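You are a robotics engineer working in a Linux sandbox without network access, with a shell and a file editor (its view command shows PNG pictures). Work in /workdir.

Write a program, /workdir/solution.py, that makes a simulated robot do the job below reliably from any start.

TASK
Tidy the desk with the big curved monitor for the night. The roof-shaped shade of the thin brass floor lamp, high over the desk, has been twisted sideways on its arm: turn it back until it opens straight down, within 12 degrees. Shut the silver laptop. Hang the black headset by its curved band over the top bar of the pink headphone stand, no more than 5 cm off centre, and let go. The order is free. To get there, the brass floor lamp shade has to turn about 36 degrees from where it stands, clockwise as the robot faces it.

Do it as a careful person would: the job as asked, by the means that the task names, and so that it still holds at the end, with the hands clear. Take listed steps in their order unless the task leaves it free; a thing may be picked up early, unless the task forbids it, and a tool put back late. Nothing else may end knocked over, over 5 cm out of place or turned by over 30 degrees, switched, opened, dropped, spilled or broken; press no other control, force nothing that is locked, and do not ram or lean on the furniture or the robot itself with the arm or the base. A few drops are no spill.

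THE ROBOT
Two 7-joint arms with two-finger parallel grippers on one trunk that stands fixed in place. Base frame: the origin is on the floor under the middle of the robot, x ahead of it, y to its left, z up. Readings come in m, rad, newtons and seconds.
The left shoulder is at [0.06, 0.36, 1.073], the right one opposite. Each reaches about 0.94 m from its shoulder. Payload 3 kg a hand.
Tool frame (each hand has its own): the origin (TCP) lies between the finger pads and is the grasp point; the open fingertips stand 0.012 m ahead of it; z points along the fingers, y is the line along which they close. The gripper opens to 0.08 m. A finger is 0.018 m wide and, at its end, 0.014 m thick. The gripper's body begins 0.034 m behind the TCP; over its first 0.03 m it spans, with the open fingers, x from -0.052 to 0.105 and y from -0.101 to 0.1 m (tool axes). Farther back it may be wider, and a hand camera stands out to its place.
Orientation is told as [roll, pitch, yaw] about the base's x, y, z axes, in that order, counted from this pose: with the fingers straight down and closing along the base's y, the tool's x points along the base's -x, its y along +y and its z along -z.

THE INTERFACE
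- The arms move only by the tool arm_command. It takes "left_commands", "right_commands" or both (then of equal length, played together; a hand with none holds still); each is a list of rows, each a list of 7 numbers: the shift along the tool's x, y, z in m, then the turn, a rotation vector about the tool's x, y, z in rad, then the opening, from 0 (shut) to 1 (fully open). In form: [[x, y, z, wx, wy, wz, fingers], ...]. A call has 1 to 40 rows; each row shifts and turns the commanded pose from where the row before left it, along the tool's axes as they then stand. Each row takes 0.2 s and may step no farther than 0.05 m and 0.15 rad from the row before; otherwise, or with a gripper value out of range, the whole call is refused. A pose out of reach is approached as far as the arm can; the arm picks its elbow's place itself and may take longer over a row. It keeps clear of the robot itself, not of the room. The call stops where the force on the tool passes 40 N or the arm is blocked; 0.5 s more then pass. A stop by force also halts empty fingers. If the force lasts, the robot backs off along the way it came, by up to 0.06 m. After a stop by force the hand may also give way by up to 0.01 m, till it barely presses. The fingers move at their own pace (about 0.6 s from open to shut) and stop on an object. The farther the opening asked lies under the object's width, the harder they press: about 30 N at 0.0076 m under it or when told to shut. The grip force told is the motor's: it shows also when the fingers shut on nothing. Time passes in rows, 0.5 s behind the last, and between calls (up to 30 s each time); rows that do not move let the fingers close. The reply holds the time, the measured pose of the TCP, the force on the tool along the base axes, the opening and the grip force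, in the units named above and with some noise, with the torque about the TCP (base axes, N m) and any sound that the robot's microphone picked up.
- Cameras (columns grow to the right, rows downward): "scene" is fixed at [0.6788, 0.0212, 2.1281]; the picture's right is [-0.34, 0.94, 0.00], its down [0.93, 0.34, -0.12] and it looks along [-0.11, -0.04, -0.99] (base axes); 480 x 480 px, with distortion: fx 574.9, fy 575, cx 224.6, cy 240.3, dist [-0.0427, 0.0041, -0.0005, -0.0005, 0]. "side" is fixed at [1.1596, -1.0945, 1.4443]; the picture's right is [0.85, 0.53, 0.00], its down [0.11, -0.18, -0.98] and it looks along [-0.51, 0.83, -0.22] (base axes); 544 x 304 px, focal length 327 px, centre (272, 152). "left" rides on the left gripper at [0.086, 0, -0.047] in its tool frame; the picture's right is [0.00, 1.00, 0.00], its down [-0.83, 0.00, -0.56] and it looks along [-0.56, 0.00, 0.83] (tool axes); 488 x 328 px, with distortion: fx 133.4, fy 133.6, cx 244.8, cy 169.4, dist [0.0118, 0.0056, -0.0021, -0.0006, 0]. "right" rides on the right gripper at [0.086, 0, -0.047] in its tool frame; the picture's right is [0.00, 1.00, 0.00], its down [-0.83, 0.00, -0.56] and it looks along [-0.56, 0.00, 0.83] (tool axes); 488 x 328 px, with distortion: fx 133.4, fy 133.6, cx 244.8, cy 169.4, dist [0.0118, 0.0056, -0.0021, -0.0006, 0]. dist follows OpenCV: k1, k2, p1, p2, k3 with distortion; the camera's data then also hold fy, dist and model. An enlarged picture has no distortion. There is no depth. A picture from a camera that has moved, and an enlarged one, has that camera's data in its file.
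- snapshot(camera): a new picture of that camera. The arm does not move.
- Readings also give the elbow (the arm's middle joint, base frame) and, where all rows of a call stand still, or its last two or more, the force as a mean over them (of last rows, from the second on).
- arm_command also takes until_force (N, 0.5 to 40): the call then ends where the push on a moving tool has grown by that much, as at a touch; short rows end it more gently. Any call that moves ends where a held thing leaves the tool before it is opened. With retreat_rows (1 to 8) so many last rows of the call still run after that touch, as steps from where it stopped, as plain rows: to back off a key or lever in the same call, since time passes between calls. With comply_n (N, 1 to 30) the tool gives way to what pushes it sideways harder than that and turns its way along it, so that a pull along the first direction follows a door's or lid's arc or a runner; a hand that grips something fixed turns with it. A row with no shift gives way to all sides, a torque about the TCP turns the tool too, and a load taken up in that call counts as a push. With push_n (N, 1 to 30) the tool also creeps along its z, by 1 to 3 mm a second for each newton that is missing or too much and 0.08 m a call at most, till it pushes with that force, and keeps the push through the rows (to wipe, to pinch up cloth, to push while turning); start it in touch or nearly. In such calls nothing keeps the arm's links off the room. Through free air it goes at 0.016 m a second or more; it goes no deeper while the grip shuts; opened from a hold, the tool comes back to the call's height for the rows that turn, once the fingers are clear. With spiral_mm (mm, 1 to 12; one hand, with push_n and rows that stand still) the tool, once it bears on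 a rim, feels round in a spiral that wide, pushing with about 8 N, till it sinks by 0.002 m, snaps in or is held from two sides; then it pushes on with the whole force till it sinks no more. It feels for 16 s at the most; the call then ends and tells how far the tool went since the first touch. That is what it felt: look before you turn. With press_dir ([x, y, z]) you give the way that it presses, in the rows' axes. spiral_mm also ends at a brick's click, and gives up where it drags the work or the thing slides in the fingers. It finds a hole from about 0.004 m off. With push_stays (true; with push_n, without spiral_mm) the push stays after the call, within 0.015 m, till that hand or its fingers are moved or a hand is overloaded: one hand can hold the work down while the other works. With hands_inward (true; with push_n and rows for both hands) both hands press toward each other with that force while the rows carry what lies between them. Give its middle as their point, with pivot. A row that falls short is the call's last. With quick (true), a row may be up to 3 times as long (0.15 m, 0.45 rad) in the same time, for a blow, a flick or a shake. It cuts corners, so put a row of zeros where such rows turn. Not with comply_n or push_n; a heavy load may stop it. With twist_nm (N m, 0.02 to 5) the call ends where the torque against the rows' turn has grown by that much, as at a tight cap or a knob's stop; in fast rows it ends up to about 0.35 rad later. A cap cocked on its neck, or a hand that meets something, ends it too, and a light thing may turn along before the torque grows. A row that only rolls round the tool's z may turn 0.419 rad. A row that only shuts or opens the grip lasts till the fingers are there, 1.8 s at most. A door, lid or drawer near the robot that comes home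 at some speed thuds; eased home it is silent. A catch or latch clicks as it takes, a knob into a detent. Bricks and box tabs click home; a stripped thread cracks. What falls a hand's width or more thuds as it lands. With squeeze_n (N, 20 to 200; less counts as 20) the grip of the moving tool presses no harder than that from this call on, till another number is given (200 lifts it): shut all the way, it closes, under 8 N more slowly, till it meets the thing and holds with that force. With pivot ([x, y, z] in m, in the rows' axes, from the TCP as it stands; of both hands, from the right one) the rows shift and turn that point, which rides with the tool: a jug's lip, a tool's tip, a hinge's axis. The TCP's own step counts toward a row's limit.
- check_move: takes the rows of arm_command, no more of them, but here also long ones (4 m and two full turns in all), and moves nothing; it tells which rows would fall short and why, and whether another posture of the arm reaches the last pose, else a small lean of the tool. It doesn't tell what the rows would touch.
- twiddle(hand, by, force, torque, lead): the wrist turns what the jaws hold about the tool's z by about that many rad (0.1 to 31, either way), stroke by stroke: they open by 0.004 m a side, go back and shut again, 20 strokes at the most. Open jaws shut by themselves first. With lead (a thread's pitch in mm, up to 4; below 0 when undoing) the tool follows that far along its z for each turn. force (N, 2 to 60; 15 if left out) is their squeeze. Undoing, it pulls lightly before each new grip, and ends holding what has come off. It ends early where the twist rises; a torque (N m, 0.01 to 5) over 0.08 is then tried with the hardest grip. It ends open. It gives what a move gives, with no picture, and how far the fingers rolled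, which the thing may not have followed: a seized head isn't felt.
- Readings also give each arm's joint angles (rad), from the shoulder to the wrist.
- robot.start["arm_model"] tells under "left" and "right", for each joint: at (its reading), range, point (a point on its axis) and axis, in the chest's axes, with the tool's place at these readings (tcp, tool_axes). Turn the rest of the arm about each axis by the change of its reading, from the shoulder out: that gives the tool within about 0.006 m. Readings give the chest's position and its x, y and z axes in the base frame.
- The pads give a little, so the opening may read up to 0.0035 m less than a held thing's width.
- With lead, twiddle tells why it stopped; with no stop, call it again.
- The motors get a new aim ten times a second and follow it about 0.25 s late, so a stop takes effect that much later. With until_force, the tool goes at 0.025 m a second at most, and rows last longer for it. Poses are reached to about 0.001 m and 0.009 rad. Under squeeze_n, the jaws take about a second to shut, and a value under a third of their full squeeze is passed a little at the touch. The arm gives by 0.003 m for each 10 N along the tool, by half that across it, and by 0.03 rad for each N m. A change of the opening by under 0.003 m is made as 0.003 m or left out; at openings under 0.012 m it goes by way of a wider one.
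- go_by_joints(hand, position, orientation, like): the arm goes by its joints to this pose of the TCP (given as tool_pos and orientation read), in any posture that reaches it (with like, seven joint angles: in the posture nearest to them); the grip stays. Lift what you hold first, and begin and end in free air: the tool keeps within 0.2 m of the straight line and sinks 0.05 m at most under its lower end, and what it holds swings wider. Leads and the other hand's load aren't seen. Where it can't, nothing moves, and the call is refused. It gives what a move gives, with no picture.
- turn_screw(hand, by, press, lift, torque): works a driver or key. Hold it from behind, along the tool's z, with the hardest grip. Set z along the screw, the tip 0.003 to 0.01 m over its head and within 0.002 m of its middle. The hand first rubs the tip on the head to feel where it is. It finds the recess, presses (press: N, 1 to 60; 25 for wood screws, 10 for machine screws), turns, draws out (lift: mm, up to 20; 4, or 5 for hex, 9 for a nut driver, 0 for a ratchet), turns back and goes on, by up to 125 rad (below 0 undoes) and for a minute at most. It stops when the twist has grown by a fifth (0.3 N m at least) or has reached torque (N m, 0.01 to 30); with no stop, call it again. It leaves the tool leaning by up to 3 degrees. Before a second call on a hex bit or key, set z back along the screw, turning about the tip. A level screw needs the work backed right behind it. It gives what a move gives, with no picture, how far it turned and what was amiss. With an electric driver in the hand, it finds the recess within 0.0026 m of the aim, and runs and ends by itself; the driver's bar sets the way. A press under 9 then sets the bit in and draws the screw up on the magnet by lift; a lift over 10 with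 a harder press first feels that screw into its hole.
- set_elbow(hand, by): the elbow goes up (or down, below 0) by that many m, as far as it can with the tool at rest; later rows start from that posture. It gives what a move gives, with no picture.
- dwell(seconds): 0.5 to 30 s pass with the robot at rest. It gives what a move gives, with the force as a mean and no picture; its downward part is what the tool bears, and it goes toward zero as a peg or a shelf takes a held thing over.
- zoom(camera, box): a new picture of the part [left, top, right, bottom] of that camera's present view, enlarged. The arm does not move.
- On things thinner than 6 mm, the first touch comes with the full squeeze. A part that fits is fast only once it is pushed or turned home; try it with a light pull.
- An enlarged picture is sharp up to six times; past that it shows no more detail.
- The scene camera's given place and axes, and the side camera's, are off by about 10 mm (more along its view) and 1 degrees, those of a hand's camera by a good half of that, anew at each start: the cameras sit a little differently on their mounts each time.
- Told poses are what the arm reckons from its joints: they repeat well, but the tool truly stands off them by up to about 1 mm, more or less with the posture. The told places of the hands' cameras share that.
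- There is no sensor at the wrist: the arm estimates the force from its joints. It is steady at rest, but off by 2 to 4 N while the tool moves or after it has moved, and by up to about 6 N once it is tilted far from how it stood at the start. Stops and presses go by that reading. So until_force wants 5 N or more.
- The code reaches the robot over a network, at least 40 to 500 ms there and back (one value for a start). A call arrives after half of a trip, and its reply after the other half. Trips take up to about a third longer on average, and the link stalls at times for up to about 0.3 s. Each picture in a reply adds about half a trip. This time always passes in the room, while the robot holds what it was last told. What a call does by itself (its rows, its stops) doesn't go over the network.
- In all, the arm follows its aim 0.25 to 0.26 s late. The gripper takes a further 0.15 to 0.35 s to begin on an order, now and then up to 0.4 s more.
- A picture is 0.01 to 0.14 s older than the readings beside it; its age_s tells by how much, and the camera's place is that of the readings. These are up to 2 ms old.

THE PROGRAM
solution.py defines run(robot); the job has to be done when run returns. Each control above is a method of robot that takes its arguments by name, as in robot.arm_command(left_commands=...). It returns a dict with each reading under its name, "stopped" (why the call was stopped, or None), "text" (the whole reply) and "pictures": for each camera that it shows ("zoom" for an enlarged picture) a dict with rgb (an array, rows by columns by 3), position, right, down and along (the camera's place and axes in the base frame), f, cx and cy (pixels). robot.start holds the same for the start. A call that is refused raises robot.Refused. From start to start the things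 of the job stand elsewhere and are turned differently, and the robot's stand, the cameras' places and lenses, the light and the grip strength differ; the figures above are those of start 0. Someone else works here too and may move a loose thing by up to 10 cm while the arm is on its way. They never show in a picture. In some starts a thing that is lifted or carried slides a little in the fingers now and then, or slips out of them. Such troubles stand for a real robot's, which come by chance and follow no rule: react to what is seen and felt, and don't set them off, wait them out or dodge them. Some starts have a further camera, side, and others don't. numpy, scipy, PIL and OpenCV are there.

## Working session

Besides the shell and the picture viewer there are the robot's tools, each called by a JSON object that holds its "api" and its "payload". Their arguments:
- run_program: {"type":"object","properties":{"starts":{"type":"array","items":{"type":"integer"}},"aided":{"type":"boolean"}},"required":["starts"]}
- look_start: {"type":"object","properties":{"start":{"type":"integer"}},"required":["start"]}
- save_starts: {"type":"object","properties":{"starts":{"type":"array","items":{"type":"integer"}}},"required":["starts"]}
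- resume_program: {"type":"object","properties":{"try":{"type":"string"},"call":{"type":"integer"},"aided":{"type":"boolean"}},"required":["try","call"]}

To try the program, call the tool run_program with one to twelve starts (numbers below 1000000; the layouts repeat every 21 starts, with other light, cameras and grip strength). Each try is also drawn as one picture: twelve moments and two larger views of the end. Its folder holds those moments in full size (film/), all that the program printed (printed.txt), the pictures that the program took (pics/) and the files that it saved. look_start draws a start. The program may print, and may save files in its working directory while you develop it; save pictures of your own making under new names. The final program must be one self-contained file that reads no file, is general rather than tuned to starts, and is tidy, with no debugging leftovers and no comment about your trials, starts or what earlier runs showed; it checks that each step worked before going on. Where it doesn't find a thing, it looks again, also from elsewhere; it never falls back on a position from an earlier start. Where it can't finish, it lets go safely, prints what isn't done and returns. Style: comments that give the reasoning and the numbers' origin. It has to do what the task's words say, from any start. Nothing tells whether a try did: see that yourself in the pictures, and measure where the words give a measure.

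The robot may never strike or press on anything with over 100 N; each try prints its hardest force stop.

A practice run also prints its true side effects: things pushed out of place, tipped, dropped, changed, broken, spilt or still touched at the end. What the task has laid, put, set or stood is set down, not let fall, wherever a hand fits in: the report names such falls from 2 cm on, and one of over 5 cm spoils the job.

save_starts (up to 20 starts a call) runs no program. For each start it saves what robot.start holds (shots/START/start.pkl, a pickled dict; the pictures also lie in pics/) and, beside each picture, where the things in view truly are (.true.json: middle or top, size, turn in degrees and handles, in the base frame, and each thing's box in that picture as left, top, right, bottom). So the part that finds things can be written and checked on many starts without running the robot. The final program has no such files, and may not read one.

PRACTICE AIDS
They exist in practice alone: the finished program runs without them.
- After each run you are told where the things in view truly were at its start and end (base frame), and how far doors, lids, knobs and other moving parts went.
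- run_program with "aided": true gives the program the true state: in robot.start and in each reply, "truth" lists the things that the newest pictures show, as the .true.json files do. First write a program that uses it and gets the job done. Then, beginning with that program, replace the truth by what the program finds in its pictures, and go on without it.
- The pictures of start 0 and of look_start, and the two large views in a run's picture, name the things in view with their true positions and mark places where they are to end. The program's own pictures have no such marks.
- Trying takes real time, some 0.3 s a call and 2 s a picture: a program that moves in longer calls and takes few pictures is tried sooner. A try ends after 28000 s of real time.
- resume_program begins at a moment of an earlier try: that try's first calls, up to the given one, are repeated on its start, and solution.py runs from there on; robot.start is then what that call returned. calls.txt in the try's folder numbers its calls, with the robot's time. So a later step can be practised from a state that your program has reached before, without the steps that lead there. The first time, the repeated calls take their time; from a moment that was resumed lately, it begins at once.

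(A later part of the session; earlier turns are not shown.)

{"api": "run_program", "payload": {"starts": [44,45,46,47,48,49,50,51,52,53,54,55], "aided": true}}

```text
start 44: the program ran to its end; ended at 552 s after 256 calls; force stops 0; side effects: headset tipped; picture: runs/022_start44/film.png
truly, at the start (base frame, m): brass floor lamp shade middle [0.661, 0.017, 1.32], turned to -36.0 degrees (shut -40.0, open 40.0); silver laptop lid middle [0.735, -0.292, 0.844], turned to 104.1 degrees (shut 0.0, open 130.0); headset middle [0.37, -0.046, 0.813], turned 0.0 degrees; headphone stand middle [0.478, 0.17, 0.812], turned -90.0 degrees
truly, at the end (base frame, m): brass floor lamp shade middle [0.661, 0.017, 1.32], turned to -36.0 degrees (shut -40.0, open 40.0); silver laptop lid middle [0.735, -0.292, 0.844], turned to 104.1 degrees (shut 0.0, open 130.0); headset middle [0.441, 0.066, 0.753], turned -84.0 degrees; headphone stand middle [0.478, 0.17, 0.812], turned -91.0 degrees; silver laptop middle [0.61, -0.225, 0.726], turned -118.0 degrees; desk calendar middle [0.65, 0.09, 0.79], turned -100.0 degrees; sticky note pad middle [0.45, 0.28, 0.724], turned -175.0 degrees
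truly, parts that move: brass floor lamp shade turns from -40 (shut) to 40 (open) degrees: -36 at the start, -36 to -36 on the way, -36 at the end; silver laptop lid turns from 0 (shut) to 130 (open) degrees: 104.1 at the start, 104.1 to 104.1 on the way, 104.1 at the end; silver laptop power button slides from 0 (shut) to 2 (open) mm: -0 at the start, -0 to -0 on the way, -0 at the end; brass floor lamp switch turns from -12 (shut) to 12 (open) degrees: -12 at the start, -12 to -12 on the way, -12 at the end
Hanging the headset: PRACTICE DROP t=1.33 at [-0.018 -0.107  0.072] yaw 0 roll -10 -> [0.456, 0.091, 0.807] tilt 23
Hanging the headset: the left hand fell 0.054 m and 0.32 rad short
Hanging the headset: the right hand fell 0.144 m and 0.36 rad short
Hanging the headset: the right hand fell 0.132 m and 0.36 rad short
Hanging the headset: the right hand fell 0.123 m and 0.35 rad short
Hanging the headset: the right hand fell 0.119 m and 0.35 rad short
Hanging the headset: the right hand fell 0.117 m and 0.35 rad short
Hanging the headset: the right hand fell 0.113 m and 0.35 rad short
Not done: Hanging the headset

start 45: the program ran to its end; ended at 524 s after 278 calls; force stops 0; side effects: headset tipped; picture: runs/022_start45/film.png
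truly, at the start (base frame, m): brass floor lamp shade middle [0.611, -0.033, 1.32], turned to -36.0 degrees (shut -40.0, open 40.0); silver laptop lid middle [0.686, -0.342, 0.844], turned to 104.1 degrees (shut 0.0, open 130.0); headset middle [0.317, -0.054, 0.813], turned 175.0 degrees; headphone stand middle [0.428, 0.12, 0.812], turned -90.0 degrees; brass floor lamp switch middle [0.741, -0.04, 1.337], turned to -12.0 degrees (shut -12.0, open 12.0)
truly, at the end (base frame, m): brass floor lamp shade middle [0.611, -0.033, 1.32], turned to -36.0 degrees (shut -40.0, open 40.0); silver laptop lid middle [0.686, -0.342, 0.844], turned to 104.1 degrees (shut 0.0, open 130.0); headset middle [0.396, 0.026, 0.753], turned 96.0 degrees; headphone stand middle [0.428, 0.12, 0.812], turned -91.0 degrees; silver laptop middle [0.56, -0.275, 0.726], turned -118.0 degrees; desk calendar middle [0.6, 0.04, 0.79], turned -100.0 degrees; sticky note pad middle [0.4, 0.23, 0.724], turned -175.0 degrees
truly, parts that move: brass floor lamp shade turns from -40 (shut) to 40 (open) degrees: -36 at the start, -36 to -36 on the way, -36 at the end; silver laptop lid turns from 0 (shut) to 130 (open) degrees: 104.1 at the start, 104.1 to 104.1 on the way, 104.1 at the end; brass floor lamp switch turns from -12 (shut) to 12 (open) degrees: -12 at the start, -12 to -12 on the way, -12 at the end; silver laptop power button slides from 0 (shut) to 2 (open) mm: -0 at the start, -0 to -0 on the way, -0 at the end
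Hanging the headset: PRACTICE DROP t=1.59 at [-0.009 -0.081  0.072] yaw -0 roll -6 -> [0.414, 0.068, 0.807] tilt 22
Hanging the headset: the left hand fell 0.060 m and 0.45 rad short
Hanging the headset: the left hand fell 0.079 m and 0.46 rad short
Hanging the headset: the left hand fell 0.066 m and 0.38 rad short
While setting the headset down: the left hand was stopped: stopped in row 1 (left hand): the arm was blocked (arm near the other arm); the commanded pose is now the measured one
Hanging the headset: the left hand was stopped: stopped in row 9 (right hand): the arm was blocked (forearm on the other arm); the commanded pose is now the measured one
Hanging the headset: the right hand fell 0.112 m and 0.32 rad short
Hanging the headset: the right hand fell 0.099 m and 0.31 rad short
Hanging the headset: the right hand fell 0.100 m and 0.32 rad short
Not done: Hanging the headset

start 46: the program ran to its end; ended at 166 s after 108 calls; force stops 0; side effects: none; picture: runs/022_start46/film.png
truly, at the start (base frame, m): brass floor lamp shade middle [0.711, -0.033, 1.32], turned to -36.0 degrees (shut -40.0, open 40.0); silver laptop lid middle [0.785, -0.342, 0.844], turned to 104.1 degrees (shut 0.0, open 130.0); headset middle [0.45, -0.015, 0.813], turned -86.0 degrees; headphone stand middle [0.528, 0.12, 0.812], turned -90.0 degrees
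truly, at the end (base frame, m): brass floor lamp shade middle [0.711, -0.033, 1.32], turned to -36.0 degrees (shut -40.0, open 40.0); silver laptop lid middle [0.785, -0.342, 0.844], turned to 104.1 degrees (shut 0.0, open 130.0); headset middle [0.538, 0.12, 0.828], turned -90.0 degrees; headphone stand middle [0.528, 0.12, 0.812], turned -90.0 degrees
truly, parts that move: brass floor lamp shade turns from -40 (shut) to 40 (open) degrees: -36 at the start, -36 to -36 on the way, -36 at the end; silver laptop lid turns from 0 (shut) to 130 (open) degrees: 104.1 at the start, 104.1 to 104.1 on the way, 104.1 at the end; silver laptop power button slides from 0 (shut) to 2 (open) mm: -0 at the start, -0 to -0 on the way, -0 at the end; brass floor lamp switch turns from -12 (shut) to 12 (open) degrees: -12 at the start, -12 to -12 on the way, -12 at the end
Hanging the headset: PRACTICE DROP t=0.46 at [-0.058 -0.142  0.063] yaw 3 roll 11 -> [0.474, -0.044, 0.806] tilt 23
Done.

start 47: the program ran to its end; ended at 241 s after 109 calls; force stops 0; side effects: none; picture: runs/022_start47/film.png
truly, at the start (base frame, m): brass floor lamp shade middle [0.711, 0.067, 1.32], turned to -36.0 degrees (shut -40.0, open 40.0); silver laptop lid middle [0.786, -0.242, 0.844], turned to 104.1 degrees (shut 0.0, open 130.0); headset middle [0.46, 0.092, 0.813], turned -94.0 degrees; headphone stand middle [0.528, 0.22, 0.812], turned -90.0 degrees
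truly, at the end (base frame, m): brass floor lamp shade middle [0.711, 0.067, 1.32], turned to -36.0 degrees (shut -40.0, open 40.0); silver laptop lid middle [0.786, -0.242, 0.844], turned to 104.1 degrees (shut 0.0, open 130.0); headset middle [0.538, 0.219, 0.828], turned -90.0 degrees; headphone stand middle [0.528, 0.22, 0.812], turned -90.0 degrees
truly, parts that move: brass floor lamp shade turns from -40 (shut) to 40 (open) degrees: -36 at the start, -36 to -36 on the way, -36 at the end; silver laptop lid turns from 0 (shut) to 130 (open) degrees: 104.1 at the start, 104.1 to 104.1 on the way, 104.1 at the end; silver laptop power button slides from 0 (shut) to 2 (open) mm: -0 at the start, -0 to -0 on the way, -0 at the end; mist diffuser lid turns from 0 (shut) to 100 (open) degrees: -0 at the start, -0 to -0 on the way, -0 at the end; brass floor lamp switch turns from -12 (shut) to 12 (open) degrees: -12 at the start, -12 to -12 on the way, -12 at the end
Hanging the headset: PRACTICE DROP t=1.01 at [-0.03  -0.139  0.072] yaw 0 roll 11 -> [0.487, -0.063, 0.748] tilt 104
Done.

start 48: the program ran to its end; ended at 155 s after 91 calls; force stops 0; side effects: none; picture: runs/022_start48/film.png
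truly, at the start (base frame, m): brass floor lamp shade middle [0.661, 0.017, 1.32], turned to -36.0 degrees (shut -40.0, open 40.0); silver laptop lid middle [0.735, -0.292, 0.844], turned to 104.1 degrees (shut 0.0, open 130.0); headset middle [0.395, 0.048, 0.813], turned 89.0 degrees; headphone stand middle [0.478, 0.17, 0.812], turned -90.0 degrees
truly, at the end (base frame, m): brass floor lamp shade middle [0.661, 0.017, 1.32], turned to -36.0 degrees (shut -40.0, open 40.0); silver laptop lid middle [0.735, -0.292, 0.844], turned to 104.1 degrees (shut 0.0, open 130.0); headset middle [0.486, 0.168, 0.828], turned 85.0 degrees; headphone stand middle [0.478, 0.17, 0.812], turned -90.0 degrees
truly, parts that move: brass floor lamp shade turns from -40 (shut) to 40 (open) degrees: -36 at the start, -36 to -36 on the way, -36 at the end; silver laptop lid turns from 0 (shut) to 130 (open) degrees: 104.1 at the start, 104.1 to 104.1 on the way, 104.1 at the end; brass floor lamp switch turns from -12 (shut) to 12 (open) degrees: -12 at the start, -12 to -12 on the way, -12 at the end
Hanging the headset: PRACTICE DROP t=2.13 at [ 0.011 -0.027  0.072] yaw 0 roll -14 -> [0.486, 0.168, 0.828] tilt 6
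Done.

start 49: the program ran to its end; ended at 520 s after 240 calls; force stops 0; side effects: headset tipped; picture: runs/022_start49/film.png
truly, at the start (base frame, m): brass floor lamp shade middle [0.61, -0.083, 1.32], turned to -36.0 degrees (shut -40.0, open 40.0); silver laptop lid middle [0.685, -0.392, 0.844], turned to 104.1 degrees (shut 0.0, open 130.0); headset middle [0.355, -0.051, 0.813], turned 84.0 degrees; headphone stand middle [0.428, 0.07, 0.812], turned -90.0 degrees; brass floor lamp switch middle [0.741, -0.09, 1.337], turned to -12.0 degrees (shut -12.0, open 12.0)
truly, at the end (base frame, m): brass floor lamp shade middle [0.61, -0.083, 1.32], turned to -36.0 degrees (shut -40.0, open 40.0); silver laptop lid middle [0.685, -0.392, 0.844], turned to 104.1 degrees (shut 0.0, open 130.0); headset middle [0.399, -0.051, 0.751], turned -76.0 degrees; headphone stand middle [0.432, 0.082, 0.812], turned -79.0 degrees; silver laptop middle [0.56, -0.325, 0.726], turned -118.0 degrees; desk calendar middle [0.6, -0.01, 0.79], turned -100.0 degrees; sticky note pad middle [0.4, 0.18, 0.724], turned -175.0 degrees; silver laptop power button middle [0.574, -0.501, 0.733], slid to -0.0 (shut 0.0, open 0.002)
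truly, parts that move: brass floor lamp shade turns from -40 (shut) to 40 (open) degrees: -36 at the start, -36 to -36 on the way, -36 at the end; silver laptop lid turns from 0 (shut) to 130 (open) degrees: 104.1 at the start, 104.1 to 104.1 on the way, 104.1 at the end; brass floor lamp switch turns from -12 (shut) to 12 (open) degrees: -12 at the start, -12 to -12 on the way, -12 at the end; silver laptop power button slides from 0 (shut) to 2 (open) mm: -0 at the start, -0 to -0 on the way, -0 at the end
Hanging the headset: PRACTICE DROP t=1.58 at [-0.009 -0.082  0.072] yaw -0 roll -15 -> [0.413, 0.013, 0.807] tilt 23
Hanging the headset: the hand has no room to reach the band
Hanging the headset: the right hand fell 0.090 m and 0.29 rad short
Hanging the headset: the right hand fell 0.090 m and 0.33 rad short
Hanging the headset: the right hand fell 0.096 m and 0.37 rad short
Hanging the headset: the right hand fell 0.097 m and 0.39 rad short
Hanging the headset: the right hand fell 0.094 m and 0.38 rad short
Hanging the headset: the right hand fell 0.091 m and 0.37 rad short
Not done: Hanging the headset

start 50: the program ran to its end; ended at 208 s after 107 calls; force stops 0; side effects: none; picture: runs/022_start50/film.png
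truly, at the start (base frame, m): brass floor lamp shade middle [0.661, -0.083, 1.32], turned to -36.0 degrees (shut -40.0, open 40.0); silver laptop lid middle [0.736, -0.392, 0.844], turned to 104.1 degrees (shut 0.0, open 130.0); headset middle [0.359, -0.178, 0.813], turned 178.0 degrees; headphone stand middle [0.478, 0.07, 0.812], turned -90.0 degrees
truly, at the end (base frame, m): brass floor lamp shade middle [0.661, -0.083, 1.32], turned to -36.0 degrees (shut -40.0, open 40.0); silver laptop lid middle [0.736, -0.392, 0.844], turned to 104.1 degrees (shut 0.0, open 130.0); headset middle [0.488, 0.07, 0.828], turned -90.0 degrees; headphone stand middle [0.478, 0.07, 0.812], turned -90.0 degrees
truly, parts that move: brass floor lamp shade turns from -40 (shut) to 40 (open) degrees: -36 at the start, -36 to -36 on the way, -36 at the end; silver laptop lid turns from 0 (shut) to 130 (open) degrees: 104.1 at the start, 104.1 to 104.1 on the way, 104.1 at the end; silver laptop power button slides from 0 (shut) to 2 (open) mm: -0 at the start, -0 to -0 on the way, -0 at the end; brass floor lamp switch turns from -12 (shut) to 12 (open) degrees: -12 at the start, -12 to -12 on the way, -12 at the end
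Hanging the headset: the left hand was stopped: stopped in row 9 (left hand): the held thing left the tool; the commanded pose is now the measured one
Done.

start 51: the program ran to its end; ended at 157 s after 108 calls; force stops 0; side effects: none; picture: runs/022_start51/film.png
truly, at the start (base frame, m): brass floor lamp shade middle [0.661, -0.033, 1.32], turned to -36.0 degrees (shut -40.0, open 40.0); silver laptop lid middle [0.736, -0.342, 0.844], turned to 104.1 degrees (shut 0.0, open 130.0); headset middle [0.415, -0.001, 0.813], turned 93.0 degrees; headphone stand middle [0.478, 0.12, 0.812], turned -90.0 degrees
truly, at the end (base frame, m): brass floor lamp shade middle [0.661, -0.033, 1.32], turned to -36.0 degrees (shut -40.0, open 40.0); silver laptop lid middle [0.736, -0.342, 0.844], turned to 104.1 degrees (shut 0.0, open 130.0); headset middle [0.488, 0.12, 0.828], turned 90.0 degrees; headphone stand middle [0.478, 0.12, 0.812], turned -90.0 degrees
truly, parts that move: brass floor lamp shade turns from -40 (shut) to 40 (open) degrees: -36 at the start, -36 to -36 on the way, -36 at the end; silver laptop lid turns from 0 (shut) to 130 (open) degrees: 104.1 at the start, 104.1 to 104.1 on the way, 104.1 at the end; silver laptop power button slides from 0 (shut) to 2 (open) mm: -0 at the start, -0 to -0 on the way, -0 at the end; brass floor lamp switch turns from -12 (shut) to 12 (open) degrees: -12 at the start, -12 to -12 on the way, -12 at the end
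Hanging the headset: PRACTICE DROP t=0.17 at [-0.06  -0.14   0.059] yaw 2 roll 11 -> [0.427, -0.042, 0.808] tilt 19
Done.

start 52: the program ran to its end; ended at 182 s after 109 calls; force stops 0; side effects: none; picture: runs/022_start52/film.png
truly, at the start (base frame, m): brass floor lamp shade middle [0.611, -0.033, 1.32], turned to -36.0 degrees (shut -40.0, open 40.0); silver laptop lid middle [0.685, -0.342, 0.844], turned to 104.1 degrees (shut 0.0, open 130.0); headset middle [0.312, -0.056, 0.813], turned -5.0 degrees; headphone stand middle [0.428, 0.12, 0.812], turned -90.0 degrees; brass floor lamp switch middle [0.741, -0.04, 1.337], turned to -12.0 degrees (shut -12.0, open 12.0)
truly, at the end (base frame, m): brass floor lamp shade middle [0.611, -0.033, 1.32], turned to -36.0 degrees (shut -40.0, open 40.0); silver laptop lid middle [0.685, -0.342, 0.844], turned to 104.1 degrees (shut 0.0, open 130.0); headset middle [0.437, 0.119, 0.828], turned 89.0 degrees; headphone stand middle [0.427, 0.12, 0.812], turned -91.0 degrees
truly, parts that move: brass floor lamp shade turns from -40 (shut) to 40 (open) degrees: -36 at the start, -36 to -36 on the way, -36 at the end; silver laptop lid turns from 0 (shut) to 130 (open) degrees: 104.1 at the start, 104.1 to 104.1 on the way, 104.1 at the end; brass floor lamp switch turns from -12 (shut) to 12 (open) degrees: -12 at the start, -12 to -12 on the way, -12 at the end; silver laptop power button slides from 0 (shut) to 2 (open) mm: -0 at the start, -0 to -0 on the way, -0 at the end
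Hanging the headset: PRACTICE DROP t=1.91 at [ 0.003 -0.049  0.072] yaw 0 roll -12 -> [0.424, 0.082, 0.812] tilt 11
Done.

start 53: the program ran to its end; ended at 408 s after 175 calls; force stops 0; side effects: none; picture: runs/022_start53/film.png
truly, at the start (base frame, m): brass floor lamp shade middle [0.661, 0.017, 1.32], turned to -36.0 degrees (shut -40.0, open 40.0); silver laptop lid middle [0.736, -0.292, 0.844], turned to 104.1 degrees (shut 0.0, open 130.0); headset middle [0.389, 0.052, 0.813], turned 97.0 degrees; headphone stand middle [0.478, 0.17, 0.812], turned -90.0 degrees
truly, at the end (base frame, m): brass floor lamp shade middle [0.661, 0.017, 1.32], turned to -36.0 degrees (shut -40.0, open 40.0); silver laptop lid middle [0.736, -0.292, 0.844], turned to 104.1 degrees (shut 0.0, open 130.0); headset middle [0.488, 0.171, 0.828], turned 89.0 degrees; headphone stand middle [0.477, 0.171, 0.812], turned -90.0 degrees
truly, parts that move: brass floor lamp shade turns from -40 (shut) to 40 (open) degrees: -36 at the start, -36 to -36 on the way, -36 at the end; silver laptop lid turns from 0 (shut) to 130 (open) degrees: 104.1 at the start, 104.1 to 104.1 on the way, 104.1 at the end; brass floor lamp switch turns from -12 (shut) to 12 (open) degrees: -12 at the start, -12 to -12 on the way, -12 at the end; silver laptop power button slides from 0 (shut) to 2 (open) mm: -0 at the start, -0 to -0 on the way, -0 at the end; mist diffuser lid turns from 0 (shut) to 100 (open) degrees: -0 at the start, -0 to -0 on the way, -0 at the end
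Hanging the headset: PRACTICE DROP t=1.64 at [-0.007 -0.076  0.072] yaw 0 roll -8 -> [0.466, 0.122, 0.808] tilt 21
Hanging the headset: the hand has no room to reach the band
Done.

start 54: the program ran to its end; ended at 432 s after 177 calls; force stops 0; side effects: none; picture: runs/022_start54/film.png
truly, at the start (base frame, m): brass floor lamp shade middle [0.611, -0.033, 1.32], turned to -36.0 degrees (shut -40.0, open 40.0); silver laptop lid middle [0.685, -0.342, 0.844], turned to 104.1 degrees (shut 0.0, open 130.0); headset middle [0.313, -0.146, 0.813], turned -1.0 degrees; headphone stand middle [0.428, 0.12, 0.812], turned -90.0 degrees
truly, at the end (base frame, m): brass floor lamp shade middle [0.611, -0.033, 1.32], turned to -36.0 degrees (shut -40.0, open 40.0); silver laptop lid middle [0.69, -0.353, 0.844], turned to 104.2 degrees (shut 0.0, open 130.0); headset middle [0.441, 0.134, 0.828], turned 99.0 degrees; headphone stand middle [0.432, 0.131, 0.812], turned -81.0 degrees
truly, parts that move: brass floor lamp shade turns from -40 (shut) to 40 (open) degrees: -36 at the start, -36 to -36 on the way, -36 at the end; silver laptop lid turns from 0 (shut) to 130 (open) degrees: 104.1 at the start, 104.1 to 104.2 on the way, 104.2 at the end; silver laptop power button slides from 0 (shut) to 2 (open) mm: -0 at the start, -0 to -0 on the way, -0 at the end; brass floor lamp switch turns from -12 (shut) to 12 (open) degrees: -12 at the start, -12 to -12 on the way, -12 at the end
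Hanging the headset: PRACTICE DROP t=1.55 at [-0.01  -0.085  0.072] yaw 0 roll -16 -> [0.412, 0.061, 0.807] tilt 23
Hanging the headset: the hand has no room to reach the band
Done.

start 55: the program ran to its end; ended at 189 s after 109 calls; force stops 0; side effects: none; picture: runs/022_start55/film.png
truly, at the start (base frame, m): brass floor lamp shade middle [0.611, -0.033, 1.32], turned to -36.0 degrees (shut -40.0, open 40.0); silver laptop lid middle [0.686, -0.342, 0.844], turned to 104.1 degrees (shut 0.0, open 130.0); headset middle [0.317, -0.101, 0.813], turned -177.0 degrees; headphone stand middle [0.428, 0.12, 0.812], turned -90.0 degrees
truly, at the end (base frame, m): brass floor lamp shade middle [0.611, -0.033, 1.32], turned to -36.0 degrees (shut -40.0, open 40.0); silver laptop lid middle [0.686, -0.342, 0.844], turned to 104.1 degrees (shut 0.0, open 130.0); headset middle [0.438, 0.12, 0.828], turned -90.0 degrees; headphone stand middle [0.427, 0.12, 0.812], turned -90.0 degrees
truly, parts that move: brass floor lamp shade turns from -40 (shut) to 40 (open) degrees: -36 at the start, -36 to -36 on the way, -36 at the end; silver laptop lid turns from 0 (shut) to 130 (open) degrees: 104.1 at the start, 104.1 to 104.1 on the way, 104.1 at the end; silver laptop power button slides from 0 (shut) to 2 (open) mm: -0 at the start, -0 to -0 on the way, -0 at the end; brass floor lamp switch turns from -12 (shut) to 12 (open) degrees: -12 at the start, -12 to -12 on the way, -12 at the end
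Hanging the headset: PRACTICE DROP t=0.18 at [-0.09  -0.205  0.058] yaw -71 roll -13 -> [0.368, -0.09, 0.808] tilt 20
Done.
```

```bash
cd /workdir && ls && wc -l src/*.py && cat mk.sh lg.sh && ls runs | tail -30
```

```text
__pycache__
e1.py
e2.py
e3.py
e4.py
e5.py
e6.py
e7.py
e8.py
e9.tpl
evid.py
ex.sh
ex_tmp.py
fitdev.py
lg.sh
lib_dev.py
m1.pkl
m1.py
m2.py
m3.pkl
m3.py
mk.sh
off.py
pics
r1.py
rep.py
runs
shots
solution.py
src
src_v1
src_v2
start0
t1.py
t2.py
tile.py
v1.py
v2.py
v3.py
view
x_drop.py
   70 src/dev_tail.py
  399 src/p1_vision.py
  205 src/p2_arm.py
  521 src/p3_job.py
 1195 total
#!/bin/bash
# mk.sh [final | extra.py]
cd /workdir
if [ "$1" = final ]; then cat src/p1_vision.py src/p2_arm.py src/p3_job.py > solution.py
else cat src/p1_vision.py src/p2_arm.py src/p3_job.py $1 src/dev_tail.py > solution.py; fi
python3 -m py_compile solution.py && echo built
#!/bin/bash
# compact log view
sed -E 's/ q \[[^]]*\] E \[[^]]*\]//; s/\.0\b//g; s/, / /g; s/stopped in row ([0-9]+) \((left|right) hand\): the force on the tool changed.*/TOUCH r\1/' $1/log.txt | cut -c1-${2:-200}
015_start32
015_start33
015_start34
015_start35
015_start36
015_start37
015_start38
015_start39
015_start40
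015_start41
015_start42
015_start43
016_start32
017_start32
018_start32
019_start32
020_start32
021_start37
022_start44
022_start45
022_start46
022_start47
022_start48
022_start49
022_start50
022_start51
022_start52
022_start53
022_start54
022_start55
```

```bash
cd /workdir && cat src/p2_arm.py
```

```text
# ---------------------------------------------------------------------- arms

FULL_GAP = 0.08


def tool_frame(x, y, z, pitch=0.0, yaw=0.0):
    """A tool pose, its angles counted from fingers straight down."""
    return shift(x, y, z) @ spin(pitch=pitch, yaw=yaw) @ FINGERS_DOWN


class Arm:
    """One arm with its gripper and camera, moved by frames of the tool."""

    def __init__(self, robot, hand):
        self.robot, self.hand = robot, hand
        self.reply = robot.start
        self.opening = min(FULL_GAP, self.gap)  # the gap that the following rows ask for
        self.lens = robot.start['pictures'][hand]
        self.camera = seen_from(self.tool, camera_frame(self.lens))

    @property
    def tool(self):
        return (frame(self.reply[self.hand + '_tool_pos'], turn(*self.reply[self.hand + '_orientation']))
                @ FINGERS_DOWN)

    @property
    def gap(self):
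        return self.reply[self.hand + '_finger_gap']

    def play(self, rows, **options):
        """Play rows, 40 a call; tells why they were stopped, if they were."""
        rows = [[*map(float, row), float(self.opening / FULL_GAP)] for row in rows]
        for first in range(0, len(rows), 40):
            try:
                self.reply = self.robot.arm_command(**{self.hand + '_commands': rows[first:first + 40]},
                                                    **options)
            except self.robot.Refused as refusal:
                raise Trouble(f'a move was refused: {refusal}') from refusal
            if self.reply['stopped']:
                return self.reply['stopped']
        return None

    def move(self, *goals, step=0.04, **options):
        """Head straight from goal to goal, by one step a row; tells why it was stopped, if it was."""
        rows, here = [], self.tool
        for goal in goals:
            way = seen_from(here, goal)
            rotation = Rotation.from_matrix(way[:3, :3]).as_rotvec()
            length, angle = apart(here, goal)
            # A row may turn 0.15 rad; slow moves turn slowly too.
            count = int(np.ceil(max(length / step, angle / min(0.14, 4 * step), 1)))
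            rows += [[*Rotation.from_rotvec(-k * rotation / count).apply(way[:3, 3] / count),
                      *rotation / count] for k in range(count)]
            here = goal
        return self.play(rows, **options)

    def go(self, *goals, exact=True, **options):
        """Move through the goals. A stop is trouble; if exact, so is an end out of reach."""
        stopped = self.move(*goals, **options)
        if exact and not stopped and apart(self.tool, goals[-1])[0] > 0.003:
            # Rows count from the commanded pose, which a push leaves ahead of the real one.
            stopped = self.move(goals[-1], **options)
        if stopped:
            raise Trouble(f'the {self.hand} hand was stopped: {stopped}')
        distance, angle = apart(self.tool, goals[-1])
        if exact and (distance > 0.008 or angle > 0.06):
            raise Trouble(f'the {self.hand} hand fell {distance:.3f} m and {angle:.2f} rad short')

    def grip(self, opening, **options):
        self.opening = opening
        self.play([[0] * 6], **options)

    def let_go(self, back=0.11):
        """Open by 8 mm a side and draw back along the fingers, which frees them from any hold."""
        self.grip(min(FULL_GAP, self.gap + 0.016))
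        self.move(self.tool @ shift(z=-back), step=0.02)

    def viewpoint(self, target, yaw, tilt, distance):
        """The tool pose whose camera sees target from that distance, heading and tilt off vertical."""
        # The camera looks 34 degrees past the fingers. Aimed 10 degrees beyond
        # the target, it keeps the target clear of the fingers in the picture.
        axes = tool_frame(0, 0, 0, rad(24) - tilt, yaw)[:3, :3]
        sight = turn(pitch=-tilt, yaw=yaw) @ -UP
        return frame(target - distance * sight - axes @ self.camera[:3, 3], axes)

    def look(self, points, margin=0.0):
        """A view of the points, with a margin round them, from where the hand is."""
        points = (points[:, None] + margin * np.vstack([np.eye(3), -np.eye(3)])).reshape(-1, 3)
        camera = self.tool @ self.camera
        local = (points - camera[:3, 3]) @ camera[:3, :3]
        pixels = self.lens['f'] * local[:, :2] / np.maximum(local[:, 2:], 0.01)
        pixels = (pixels + [self.lens['cx'], self.lens['cy']]).clip(0, self.lens['rgb'].shape[1::-1])
        if np.ptp(pixels, axis=0).min() < 8:
            raise Trouble(f'the {self.hand} camera has no view of the place')
        part = [int(edge) for edge in (*pixels.min(0), *pixels.max(0))]
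        try:
            return View(self.robot.zoom(camera=self.hand, box=part)['pictures']['zoom'], self.hand)
        except self.robot.Refused as refusal:
            raise Trouble(f'a picture was refused: {refusal}') from refusal


# ------------------------------------------------------------ finding things

def grid(*axes):
    return np.array(list(itertools.product(*axes)), float)


def steps(low, high, step):
    return np.arange(low, high + step / 2, step)


# Places of the left and the right hand from which to look for things: at the desk's
# front edge, above all that stands on it and short of the lamp. They rest at the first.
LOOKOUTS = [((0.30, 0.22, 1.35), (0.30, -0.42, 1.35)),
            ((0.30, 0.02, 1.20), (0.32, -0.32, 1.20)),
            ((0.32, 0.42, 1.20), (0.28, -0.10, 1.30))]
# What the arms can reach on and over the desk.
DESK_SPACE = box((0.20, 0.95), (-0.55, 0.55), (DESK, DESK + 0.2))
LAMP_SPACE = box((0.45, 0.95), (-0.35, 0.35), (1.15, 1.45))
# Support from which a fit is worth a closer look, counts as the thing, and ends a search.
LIKELY, FOUND, CERTAIN = 0.3, 0.5, 0.75


class Rig:
    """Both arms with their cameras: finds things and measures them."""

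    def __init__(self, robot):
        self.left, self.right = Arm(robot, 'left'), Arm(robot, 'right')
        self.eyes = Eyes()
        self.overhead = LAMP_SPACE  # the box that the wrists keep out of: the shade's, once seen

    def look_out(self, places, pitch=0.0):
        for arm, place in zip((self.left, self.right), places):
            arm.opening = FULL_GAP
            if np.max(apart(arm.tool, tool_frame(*place, pitch))) > 0.02:
                arm.go(tool_frame(*place, pitch), exact=False)

    def rest(self):
        self.look_out(LOOKOUTS[0])

    def sightings(self, kinds, space):
        """Rough fits from one pair of lookouts after another; kinds are (thing, attitudes) to try."""
        aloft = space is LAMP_SPACE
        axes = 3 if aloft else 2
        # Tiles of 0.2 m are small enough for one outline to serve all over them.
        tiles = grid(*[steps(low + 0.08, high, 0.2) for low, high in zip(space.min(0), space.max(0))][:axes])
        for lookouts in LOOKOUTS:
            self.rest()
            self.look_out(lookouts, rad(-45 if aloft else 0))
            views = [arm.look(space) for arm in (self.left, self.right)]
            self.rest()
            fits = []
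            for thing, attitudes in kinds:
                span = steps(-0.1, 0.1, thing.grain)
                guesses = [attitude + pose_of(*tile) for attitude in attitudes for tile in tiles]
                fits.append(self.eyes.search(thing, guesses, views, grid(span, span, span if aloft else [0])))
                if fits[-1].support.mean() > CERTAIN:
                    break
            best = max(fits, key=lambda fit: fit.support.mean())
            if best.support.mean() > LIKELY:
                yield best

    def locate(self, kinds, space, arm, sights):
        """Search for a thing with both cameras, then measure it from close by with one."""
        for rough in self.sightings(kinds, space):
            try:
                return self.measure(rough.thing, rough.pose, arm, sights)
            except NotSeen:
                continue
        raise NotSeen(f'the {kinds[0][0].name} was not found')

    def face(self, arm, target, heading, tilt, distance):
        """Go to a viewpoint (degrees), leaning back as far as it takes to clear the lamp."""
        for lean in range(tilt, tilt + 41, 4):
            tool = arm.viewpoint(target, rad(heading), rad(lean), distance)
            # Hand and wrist reach 0.28 m behind the TCP and 0.11 m round that line.
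            spine = tool[:3, 3] - np.outer(steps(0.04, 0.24, 0.05), tool[:3, 2])
            nearest = spine.clip(self.overhead.min(0), self.overhead.max(0))
            if np.linalg.norm(spine - nearest, axis=1).min() > 0.14:
                return arm.go(tool, exact=False)
        raise NotSeen('the lamp is in the way of a closer look')

    def measure(self, thing, pose, arm, sights):
        """The pose of a thing from views on several sides; sights are (heading, tilt, distance)."""
        views = []
        for sight in sights:
            self.face(arm, middle_of(thing, pose), *sight)
            views.append(arm.look(corners(thing, pose), margin=0.025))
        fit = self.eyes.best_fit(thing, [pose], views)
        if fit.support.mean() < FOUND:
            raise NotSeen(f'the {thing.name} is not where it was taken to be')
        if fit.support.min() > FOUND:
            self.eyes.learn(fit)
        return fit.pose

    def confirm(self, thing, guesses, arms):
        """Look again from where the hands are, since things get moved, or slide in the fingers."""
        views = [arm.look(np.vstack([corners(thing, guess) for guess in guesses]), margin=0.02)
                 for arm in arms]
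        fit = self.eyes.search(thing, guesses, views)
        if fit.support.mean() < FOUND:
            raise NotSeen(f'the {thing.name} is no longer where it was')
        return fit.pose
```

```bash
cd /workdir && sed -n 1,330p src/p3_job.py
```

```text
# ------------------------------------------------------------------ the lamp

class LampJob:
    """Turns the shade level with the left hand."""

    KINDS = [(SHADE, [pose_of(roll=rad(roll)) for roll in (-36, 0, 36)])]
    SIGHTS = [(-35, 70, 0.36), (12, 70, 0.36), (-8, 95, 0.34)]
    LEVEL = rad(5)  # well inside the 12 degrees asked for; the fit is good to 1

    def __init__(self, rig):
        self.rig, self.arm = rig, rig.left

    def spot(self):
        """A rough look is enough to keep the wrists off the shade while they work under it."""
        best = 0
        for rough in self.rig.sightings(self.KINDS, LAMP_SPACE):
            if rough.support.mean() > best:
                best, self.rig.overhead = rough.support.mean(), corners(SHADE, rough.pose)
            if best > FOUND:
                return

    def do(self):
        shade = self.rig.locate(self.KINDS, LAMP_SPACE, self.arm, self.SIGHTS)
        if abs(shade[ROLL]) > self.LEVEL:
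            self.twist(shade)
            shade[ROLL] = 0
            shade = self.rig.measure(SHADE, shade, self.arm, self.SIGHTS[::-1])
        if abs(shade[ROLL]) > self.LEVEL:
            raise Trouble(f'the shade is {np.degrees(shade[ROLL]):.0f} degrees off')

    def twist(self, shade):
        """Pinch the front end of the left plate, far from bulb and switch, and roll about the axis."""
        arm = self.arm
        slope = (RIDGE - EAVES) / np.linalg.norm(RIDGE - EAVES)
        pinch = EAVES + 0.022 * slope   # low enough for the inner finger to clear the other plate

        def hold(roll, depth):
            pose = pose_of(*shade[:3], roll, shade[PITCH], shade[YAW])
            return (frame_of(pose) @ shift(depth, *pinch) @ spin(roll=np.arctan2(-slope[0], slope[1]))
                    @ tool_frame(0, 0, 0, pitch=rad(-90)))

        arm.opening = 0.04
        arm.go(hold(shade[ROLL], -0.09))
        try:
            arm.go(hold(shade[ROLL], 0.012), step=0.015, until_force=12)
            arm.grip(0, squeeze_n=200)
            if not 0.0005 < arm.gap < 0.005:    # the sheet reads 0.002
                raise Trouble('the fingers missed the shade')
            # Whether it followed is for the pictures to say.
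            arm.move(*[hold(roll, 0.012) for roll in np.linspace(shade[ROLL], 0, 13)[1:]])
        finally:
            arm.let_go()
            arm.opening = FULL_GAP


# --------------------------------------------------------------- the headset

def rolled(headset, roll):
    """The headset's pose once it has rolled on its cups to that lean."""
    travel = turn(yaw=headset[YAW]) @ [0, CUP_RADIUS * (headset[ROLL] - roll), 0]
    return pose_of(*headset[:3] + travel, roll, headset[PITCH], headset[YAW])


def other_way_round(headset):
    """The headset looks the same half a turn on, so this pose describes it as well."""
    return pose_from(frame_of(headset) @ spin(yaw=np.pi))


def pinch_frame(headset, along):
    """Fingers straight down, closing across the band at that distance from its top."""
    here, onward = ((frame_of(headset) @ [*band_point(x), 1])[:3] for x in (along, along + 0.001))
    # The pads reach 0.01 m either way; 2 mm deep leaves more room for a slide.
    return tool_frame(*here - 0.002 * UP, yaw=np.arctan2(*(onward - here)[1::-1]))


def raised_pinch(headset):
    """Where the fingers take a fallen band to lift it: over the ground that it now covers."""
    pinch = pinch_frame(headset, 0)
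    return frame([*0.4 * pinch[:2, 3] + 0.6 * headset[:2], DESK + 0.185], pinch[:3, :3])


class HeadsetJob:
    """Hangs the headset with the left hand; the right one watches from the side and helps."""

    STANDING = DESK + CUP_RADIUS
    LYING = rad(104)    # its roll with the band's top on the desk
    FALLEN = rad(35)    # from this roll on, the band has to be raised before it can be carried
    STAND_KINDS = [(STAND, [pose_of(z=DESK + 0.001, yaw=rad(yaw)) for yaw in range(-180, 180, 45)])]
    STAND_SIGHTS = [(35, 35, 0.36), (0, 24, 0.36), (-70, 35, 0.34)]
    SIGHTS = [(0, 14, 0.38), (-70, 22, 0.38)]
    # The bar slopes, so the band only stays on it lengthwise, borne by both its ends. That
    # puts the headset's origin here in the stand's frame, the cups 0.014 m over the desk.
    HUNG = np.array([0.0095, 0.0, 0.056])
    PINCH = 0.028   # so far from the band's top, the fingers pass the bar's high end by 9 mm
    CAGE = 0.022    # at this gap the band is free to roll and slide, but cannot fall over
    # It is carried leaning, and slowly, so that it tends to topple onto free desk should it slip.
    LEAN = rad(12)
    # Stations on the way (x, distance beside the stand, z, lean): where the headset, 0.092 m
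    # in radius, has room to turn; just short of the bar; and over it, clear of both its ends.
    ROUTE = [(-0.03, 0.14, 0.072, LEAN), (0.006, 0.04, 0.072, LEAN), (0.006, 0.0, 0.072, 0.0)]

    def __init__(self, rig):
        self.rig, self.arm, self.helper = rig, rig.left, rig.right
        self.stand = None
        self.held = None        # the headset's frame in the tool's
        self.hung = None        # its pose when last seen on the stand
        self.barred = False     # whether the hand has met something on its way down to the band

    # ---- the whole step

    def do(self):
        if self.hung is not None and self.still_hangs():
            return
        headset = self.survey()
        if self.cramped(headset):
            self.pull_free(headset)
            headset = self.survey()
            if self.cramped(headset):
                raise Trouble('the hand has no room to reach the band')
        if not self.hangs(headset):
            try:
                self.pick(headset)
                self.carry()
                headset = self.hook_on()
            except Trouble:
                self.give_up_hold()
                raise
            headset = self.rig.measure(LOOSE_HEADSET, headset, self.arm, self.SIGHTS)
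            if not self.hangs(headset):
                raise Trouble('the headset did not stay on the bar')
        self.hung = headset

    def survey(self):
        """Find the stand, and the headset in whatever way it stands, lies or hangs; tells its pose."""
        self.stand = self.rig.locate(self.STAND_KINDS, DESK_SPACE, self.arm, self.STAND_SIGHTS)
        upright = [pose_of(z=self.STANDING, yaw=rad(yaw)) for yaw in range(0, 180, 12)]
        others = [pose_of(z=self.STANDING, roll=self.LYING * quarters / 4, yaw=rad(yaw))
                  for quarters in (1, 2, 3, 4) for yaw in range(0, 360, 15)]
        others.append(pose_of(z=self.stand[Z] + self.HUNG[2], yaw=self.stand[YAW]))
        headset = self.rig.locate([(HEADSET, upright), (LOOSE_HEADSET, upright + others)],
                                  DESK_SPACE, self.arm, self.SIGHTS)
        # Take the way round that suits the range of the left wrist.
        return other_way_round(headset) if wrap(headset[YAW], rad(-135)) > rad(45) else headset

    def still_hangs(self):
        headset, self.hung = self.hung, None
        try:
            self.stand = self.rig.measure(STAND, self.stand, self.arm, self.STAND_SIGHTS[::2])
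            return self.hangs(self.rig.measure(LOOSE_HEADSET, headset, self.arm, self.SIGHTS))
        except NotSeen:
            return False

    # ---- the headset and the stand

    @property
    def site(self):
        """The stand's frame, set level."""
        return frame_of(pose_of(*self.stand[:3], yaw=self.stand[YAW]))

    def on_site(self, headset, point=(0, 0, 0)):
        """A point of the headset in the stand's frame."""
        return (seen_from(self.site, frame_of(headset)) @ [*point, 1])[:3]

    def side_of(self, headset):
        """Which side of the bar the headset is on; from over it, the side with the free desk."""
        return 1 if self.on_site(headset)[1] > 0.02 else -1

    def hangs(self, headset):
        """The band's top is over the bar (0.029 m wide), and the cups are off the desk."""
        x, y, _ = self.on_site(headset, band_point(0))
        return abs(x) < 0.03 and abs(y) < 0.014 and self.on_site(headset)[2] > self.HUNG[2] - 0.007

    def spot_on(self, headset):
        """How far from its top to pinch the band."""
        if abs(headset[ROLL]) > self.FALLEN:
            return 0.0
        x, y, _ = self.on_site(headset, band_point(0))
        beside_bar = abs(y) < 0.055     # then the open fingers only get down beyond its high end
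        return np.clip(self.HUNG[0] + self.PINCH - x, self.PINCH, 0.05) if beside_bar else self.PINCH

    def cramped(self, headset):
        """Whether the gripper's body has no room to come down to a leaning band, or to raise it."""
        if abs(headset[ROLL]) < rad(15):
            return False    # the body stays above the bar
        pinch = pinch_frame(headset, self.spot_on(headset))
        places = np.linspace(pinch[:3, 3], raised_pinch(headset)[:3, 3], 5)
        x, y, z = ((corners(STAND, self.stand) - places[:, None]) @ pinch[:3, :3]).T
        # The body's told extent, with 0.012 m to spare round it and 0.003 m under it.
        return self.barred or np.any((-0.064 < x) & (x < 0.117) & (abs(y) < 0.113) & (z < -0.031))

    def pull_free(self, headset):
        """Take the headset by a cup with the right hand, and lay it on the free desk beside the stand."""
        arm, self.barred = self.helper, False
        if headset[ROLL] < 0:
            headset = other_way_round(headset)  # now the band lies toward its own -y
        cup = max(([side * 0.065, 0, 0] for side in (-1, 1)),
                  key=lambda cup: np.linalg.norm(self.on_site(headset, cup)[:2] - self.HUNG[:2]))
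        # The hand tilts back from the band, and forward as it lays the band down. Beyond
        # 38 degrees its camera would meet the desk. Its body ends 0.012 m over the cup's rim.
        tilt = min(rad(38), (self.LYING - headset[ROLL]) / 2)
        grasp = (tool_frame(*(frame_of(headset) @ [*cup, 1])[:3], -tilt, headset[YAW] - np.pi / 2)
                 @ shift(z=-0.02))
        # Its middle, 0.05 m from the cups, goes so far out that the body then passes the bar.
        turned = wrap(self.stand[YAW] - headset[YAW], -np.pi / 2, np.pi)
        middle = (self.site @ [-0.045, self.side_of(headset) * 0.22, 0, 1])[:3]
        middle[Z] = min(headset[Z], self.STANDING) + 0.002
        laid = pose_of(*middle + turn(yaw=headset[YAW] + turned) @ [0, 0.05, 0],
                       self.LYING, 0, headset[YAW] + turned)
        self.rig.rest()
        arm.opening = 0.06
        arm.go(grasp @ shift(z=-0.17), grasp @ shift(z=-0.12))
        try:
            arm.go(grasp, step=0.005, until_force=8)
            arm.grip(0, squeeze_n=20)
            if not 0.028 < arm.gap < 0.04:      # a cup is 0.034 m thick
                raise Trouble('the fingers missed the cup')
            hold = seen_from(frame_of(headset), grasp)
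            arm.move(*[frame_of(pose) @ hold for pose in np.linspace(headset, laid, 9)[1:]],
                     step=0.005, until_force=15)
        finally:
            arm.let_go(back=0.15)

    # ---- what is in the hand

    @property
    def headset(self):
        return pose_from(self.arm.tool @ self.held)

    def tool_for(self, headset_frame):
        return headset_frame @ np.linalg.inv(self.held)

    def holding(self):
        return self.arm.opening == 0 and 0.012 < self.arm.gap < 0.02    # the band reads 0.016

    def close_on(self, headset, **options):
        self.held = seen_from(self.arm.tool, frame_of(headset))
        self.arm.grip(0, **options)
        if not self.holding():
            raise Trouble('the fingers missed the band')

    def check_hold(self, arms, rolls=(0,)):
        """See how the headset now sits in the fingers; tells how far it has moved in them."""
        if not self.holding():
            raise Trouble('the headset slipped out of the fingers')
        # It swings about the pads' centre, or rolls about the band.
        guesses = [pose_from(self.arm.tool @ spin(roll, rad(swing)) @ self.held)
                   for roll in rolls for swing in range(-18, 19, 6)]
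        before = self.held
        self.held = seen_from(self.arm.tool, frame_of(self.rig.confirm(LOOSE_HEADSET, guesses, arms)))
        return apart(before, self.held)[0]

    def well_held(self):
        distance, angle = apart(np.linalg.inv(self.held), pinch_frame(pose_of(), self.PINCH))
        return distance < 0.007 and angle < rad(12)

    # ---- picking it up

    def pick(self, headset):
        arm, along = self.arm, self.spot_on(headset)
        arm.opening = 0.036
        # Look on the way down, last with the fingertips 0.01 m over a standing band.
        for height, step in ((DESK + 0.25, 0.04), (DESK + 0.208, 0.015)):
            above = pinch_frame(headset, along)
            above[2, 3] = height
            arm.go(above, step=step)
            headset = self.rig.confirm(HEADSET, [headset], [arm])
        pinch = pinch_frame(headset, along)
        # Over a lying band, this ends with the fingertips on the desk, 0.006 m short.
        if arm.move(shift(z=arm.tool[2, 3] - pinch[2, 3]) @ pinch, pinch, step=0.004, until_force=8):
            self.barred = arm.tool[2, 3] > pinch[2, 3] + 0.011
            if self.barred:
                raise Trouble('something bars the way to the band')
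            arm.move(shift(z=0.001) @ arm.tool)
        if abs(headset[ROLL]) > self.FALLEN:
            # The band rolls between lightly shut pads as it rises, and the cups come under it.
            self.close_on(headset, squeeze_n=20)
            arm.go(raised_pinch(headset), step=0.01)
            self.check_hold([arm], np.linspace(0, headset[ROLL], 13))
            self.regrip()
        else:
            self.close_on(headset, squeeze_n=200)
            self.check_hold([arm])

    def set_down(self):
        """Lower both cups onto the desk and loosen the fingers; tells the headset's pose."""
        level = self.headset
        level[Z], level[PITCH] = max(level[Z], self.STANDING), 0
        self.arm.go(self.tool_for(frame_of(level)), step=0.01)
        level[Z] = self.STANDING - 0.007
        self.arm.move(self.tool_for(frame_of(level)), step=0.002, until_force=6)
        self.arm.grip(self.CAGE)
        return self.headset

    def regrip(self):
        """Stand the headset up within the loosened fingers, and take it anew at the right spot."""
        headset = self.rig.confirm(LOOSE_HEADSET, [self.set_down()], [self.arm])
        for _ in range(4):
            along = (np.linalg.inv(frame_of(headset)) @ self.arm.tool)[0, 3].clip(-0.05, 0.05)
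            if abs(headset[ROLL]) < rad(4) and abs(along - self.PINCH) < 0.003:
                break
            # Follow the arc of its lean, and then the arch of its band.
            way = [pinch_frame(rolled(headset, roll), along) for roll in np.linspace(headset[ROLL], 0, 5)]
            headset = rolled(headset, 0)
            way += [pinch_frame(headset, x) for x in np.linspace(along, self.PINCH, 4)[1:]]
            self.arm.go(*way, step=0.008)
            guesses = [rolled(headset, rad(roll)) for roll in (-10, 0, 10)]
            headset = self.rig.confirm(LOOSE_HEADSET, guesses, [self.arm])
        self.arm.go(pinch_frame(headset, self.PINCH), step=0.008)
        self.close_on(headset, squeeze_n=200)
        self.check_hold([self.arm])

    def give_up_hold(self):
        """Set a held headset down clear of the stand, and take the hand away."""
        if self.holding():
            try:
                self.step_aside()
                self.set_down()
            except Trouble as trouble:
                print('While setting the headset down:', trouble)
        self.arm.let_go(back=max(0.0, DESK + 0.25 - self.arm.tool[2, 3]))

    # ---- taking it to the stand

    def at_stand(self, x, y, z, roll=0.0):
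        """The tool pose that holds the headset at that place in the stand's frame."""
        return self.tool_for(self.site @ shift(x, y, z) @ spin(roll))

    def step_aside(self):
```

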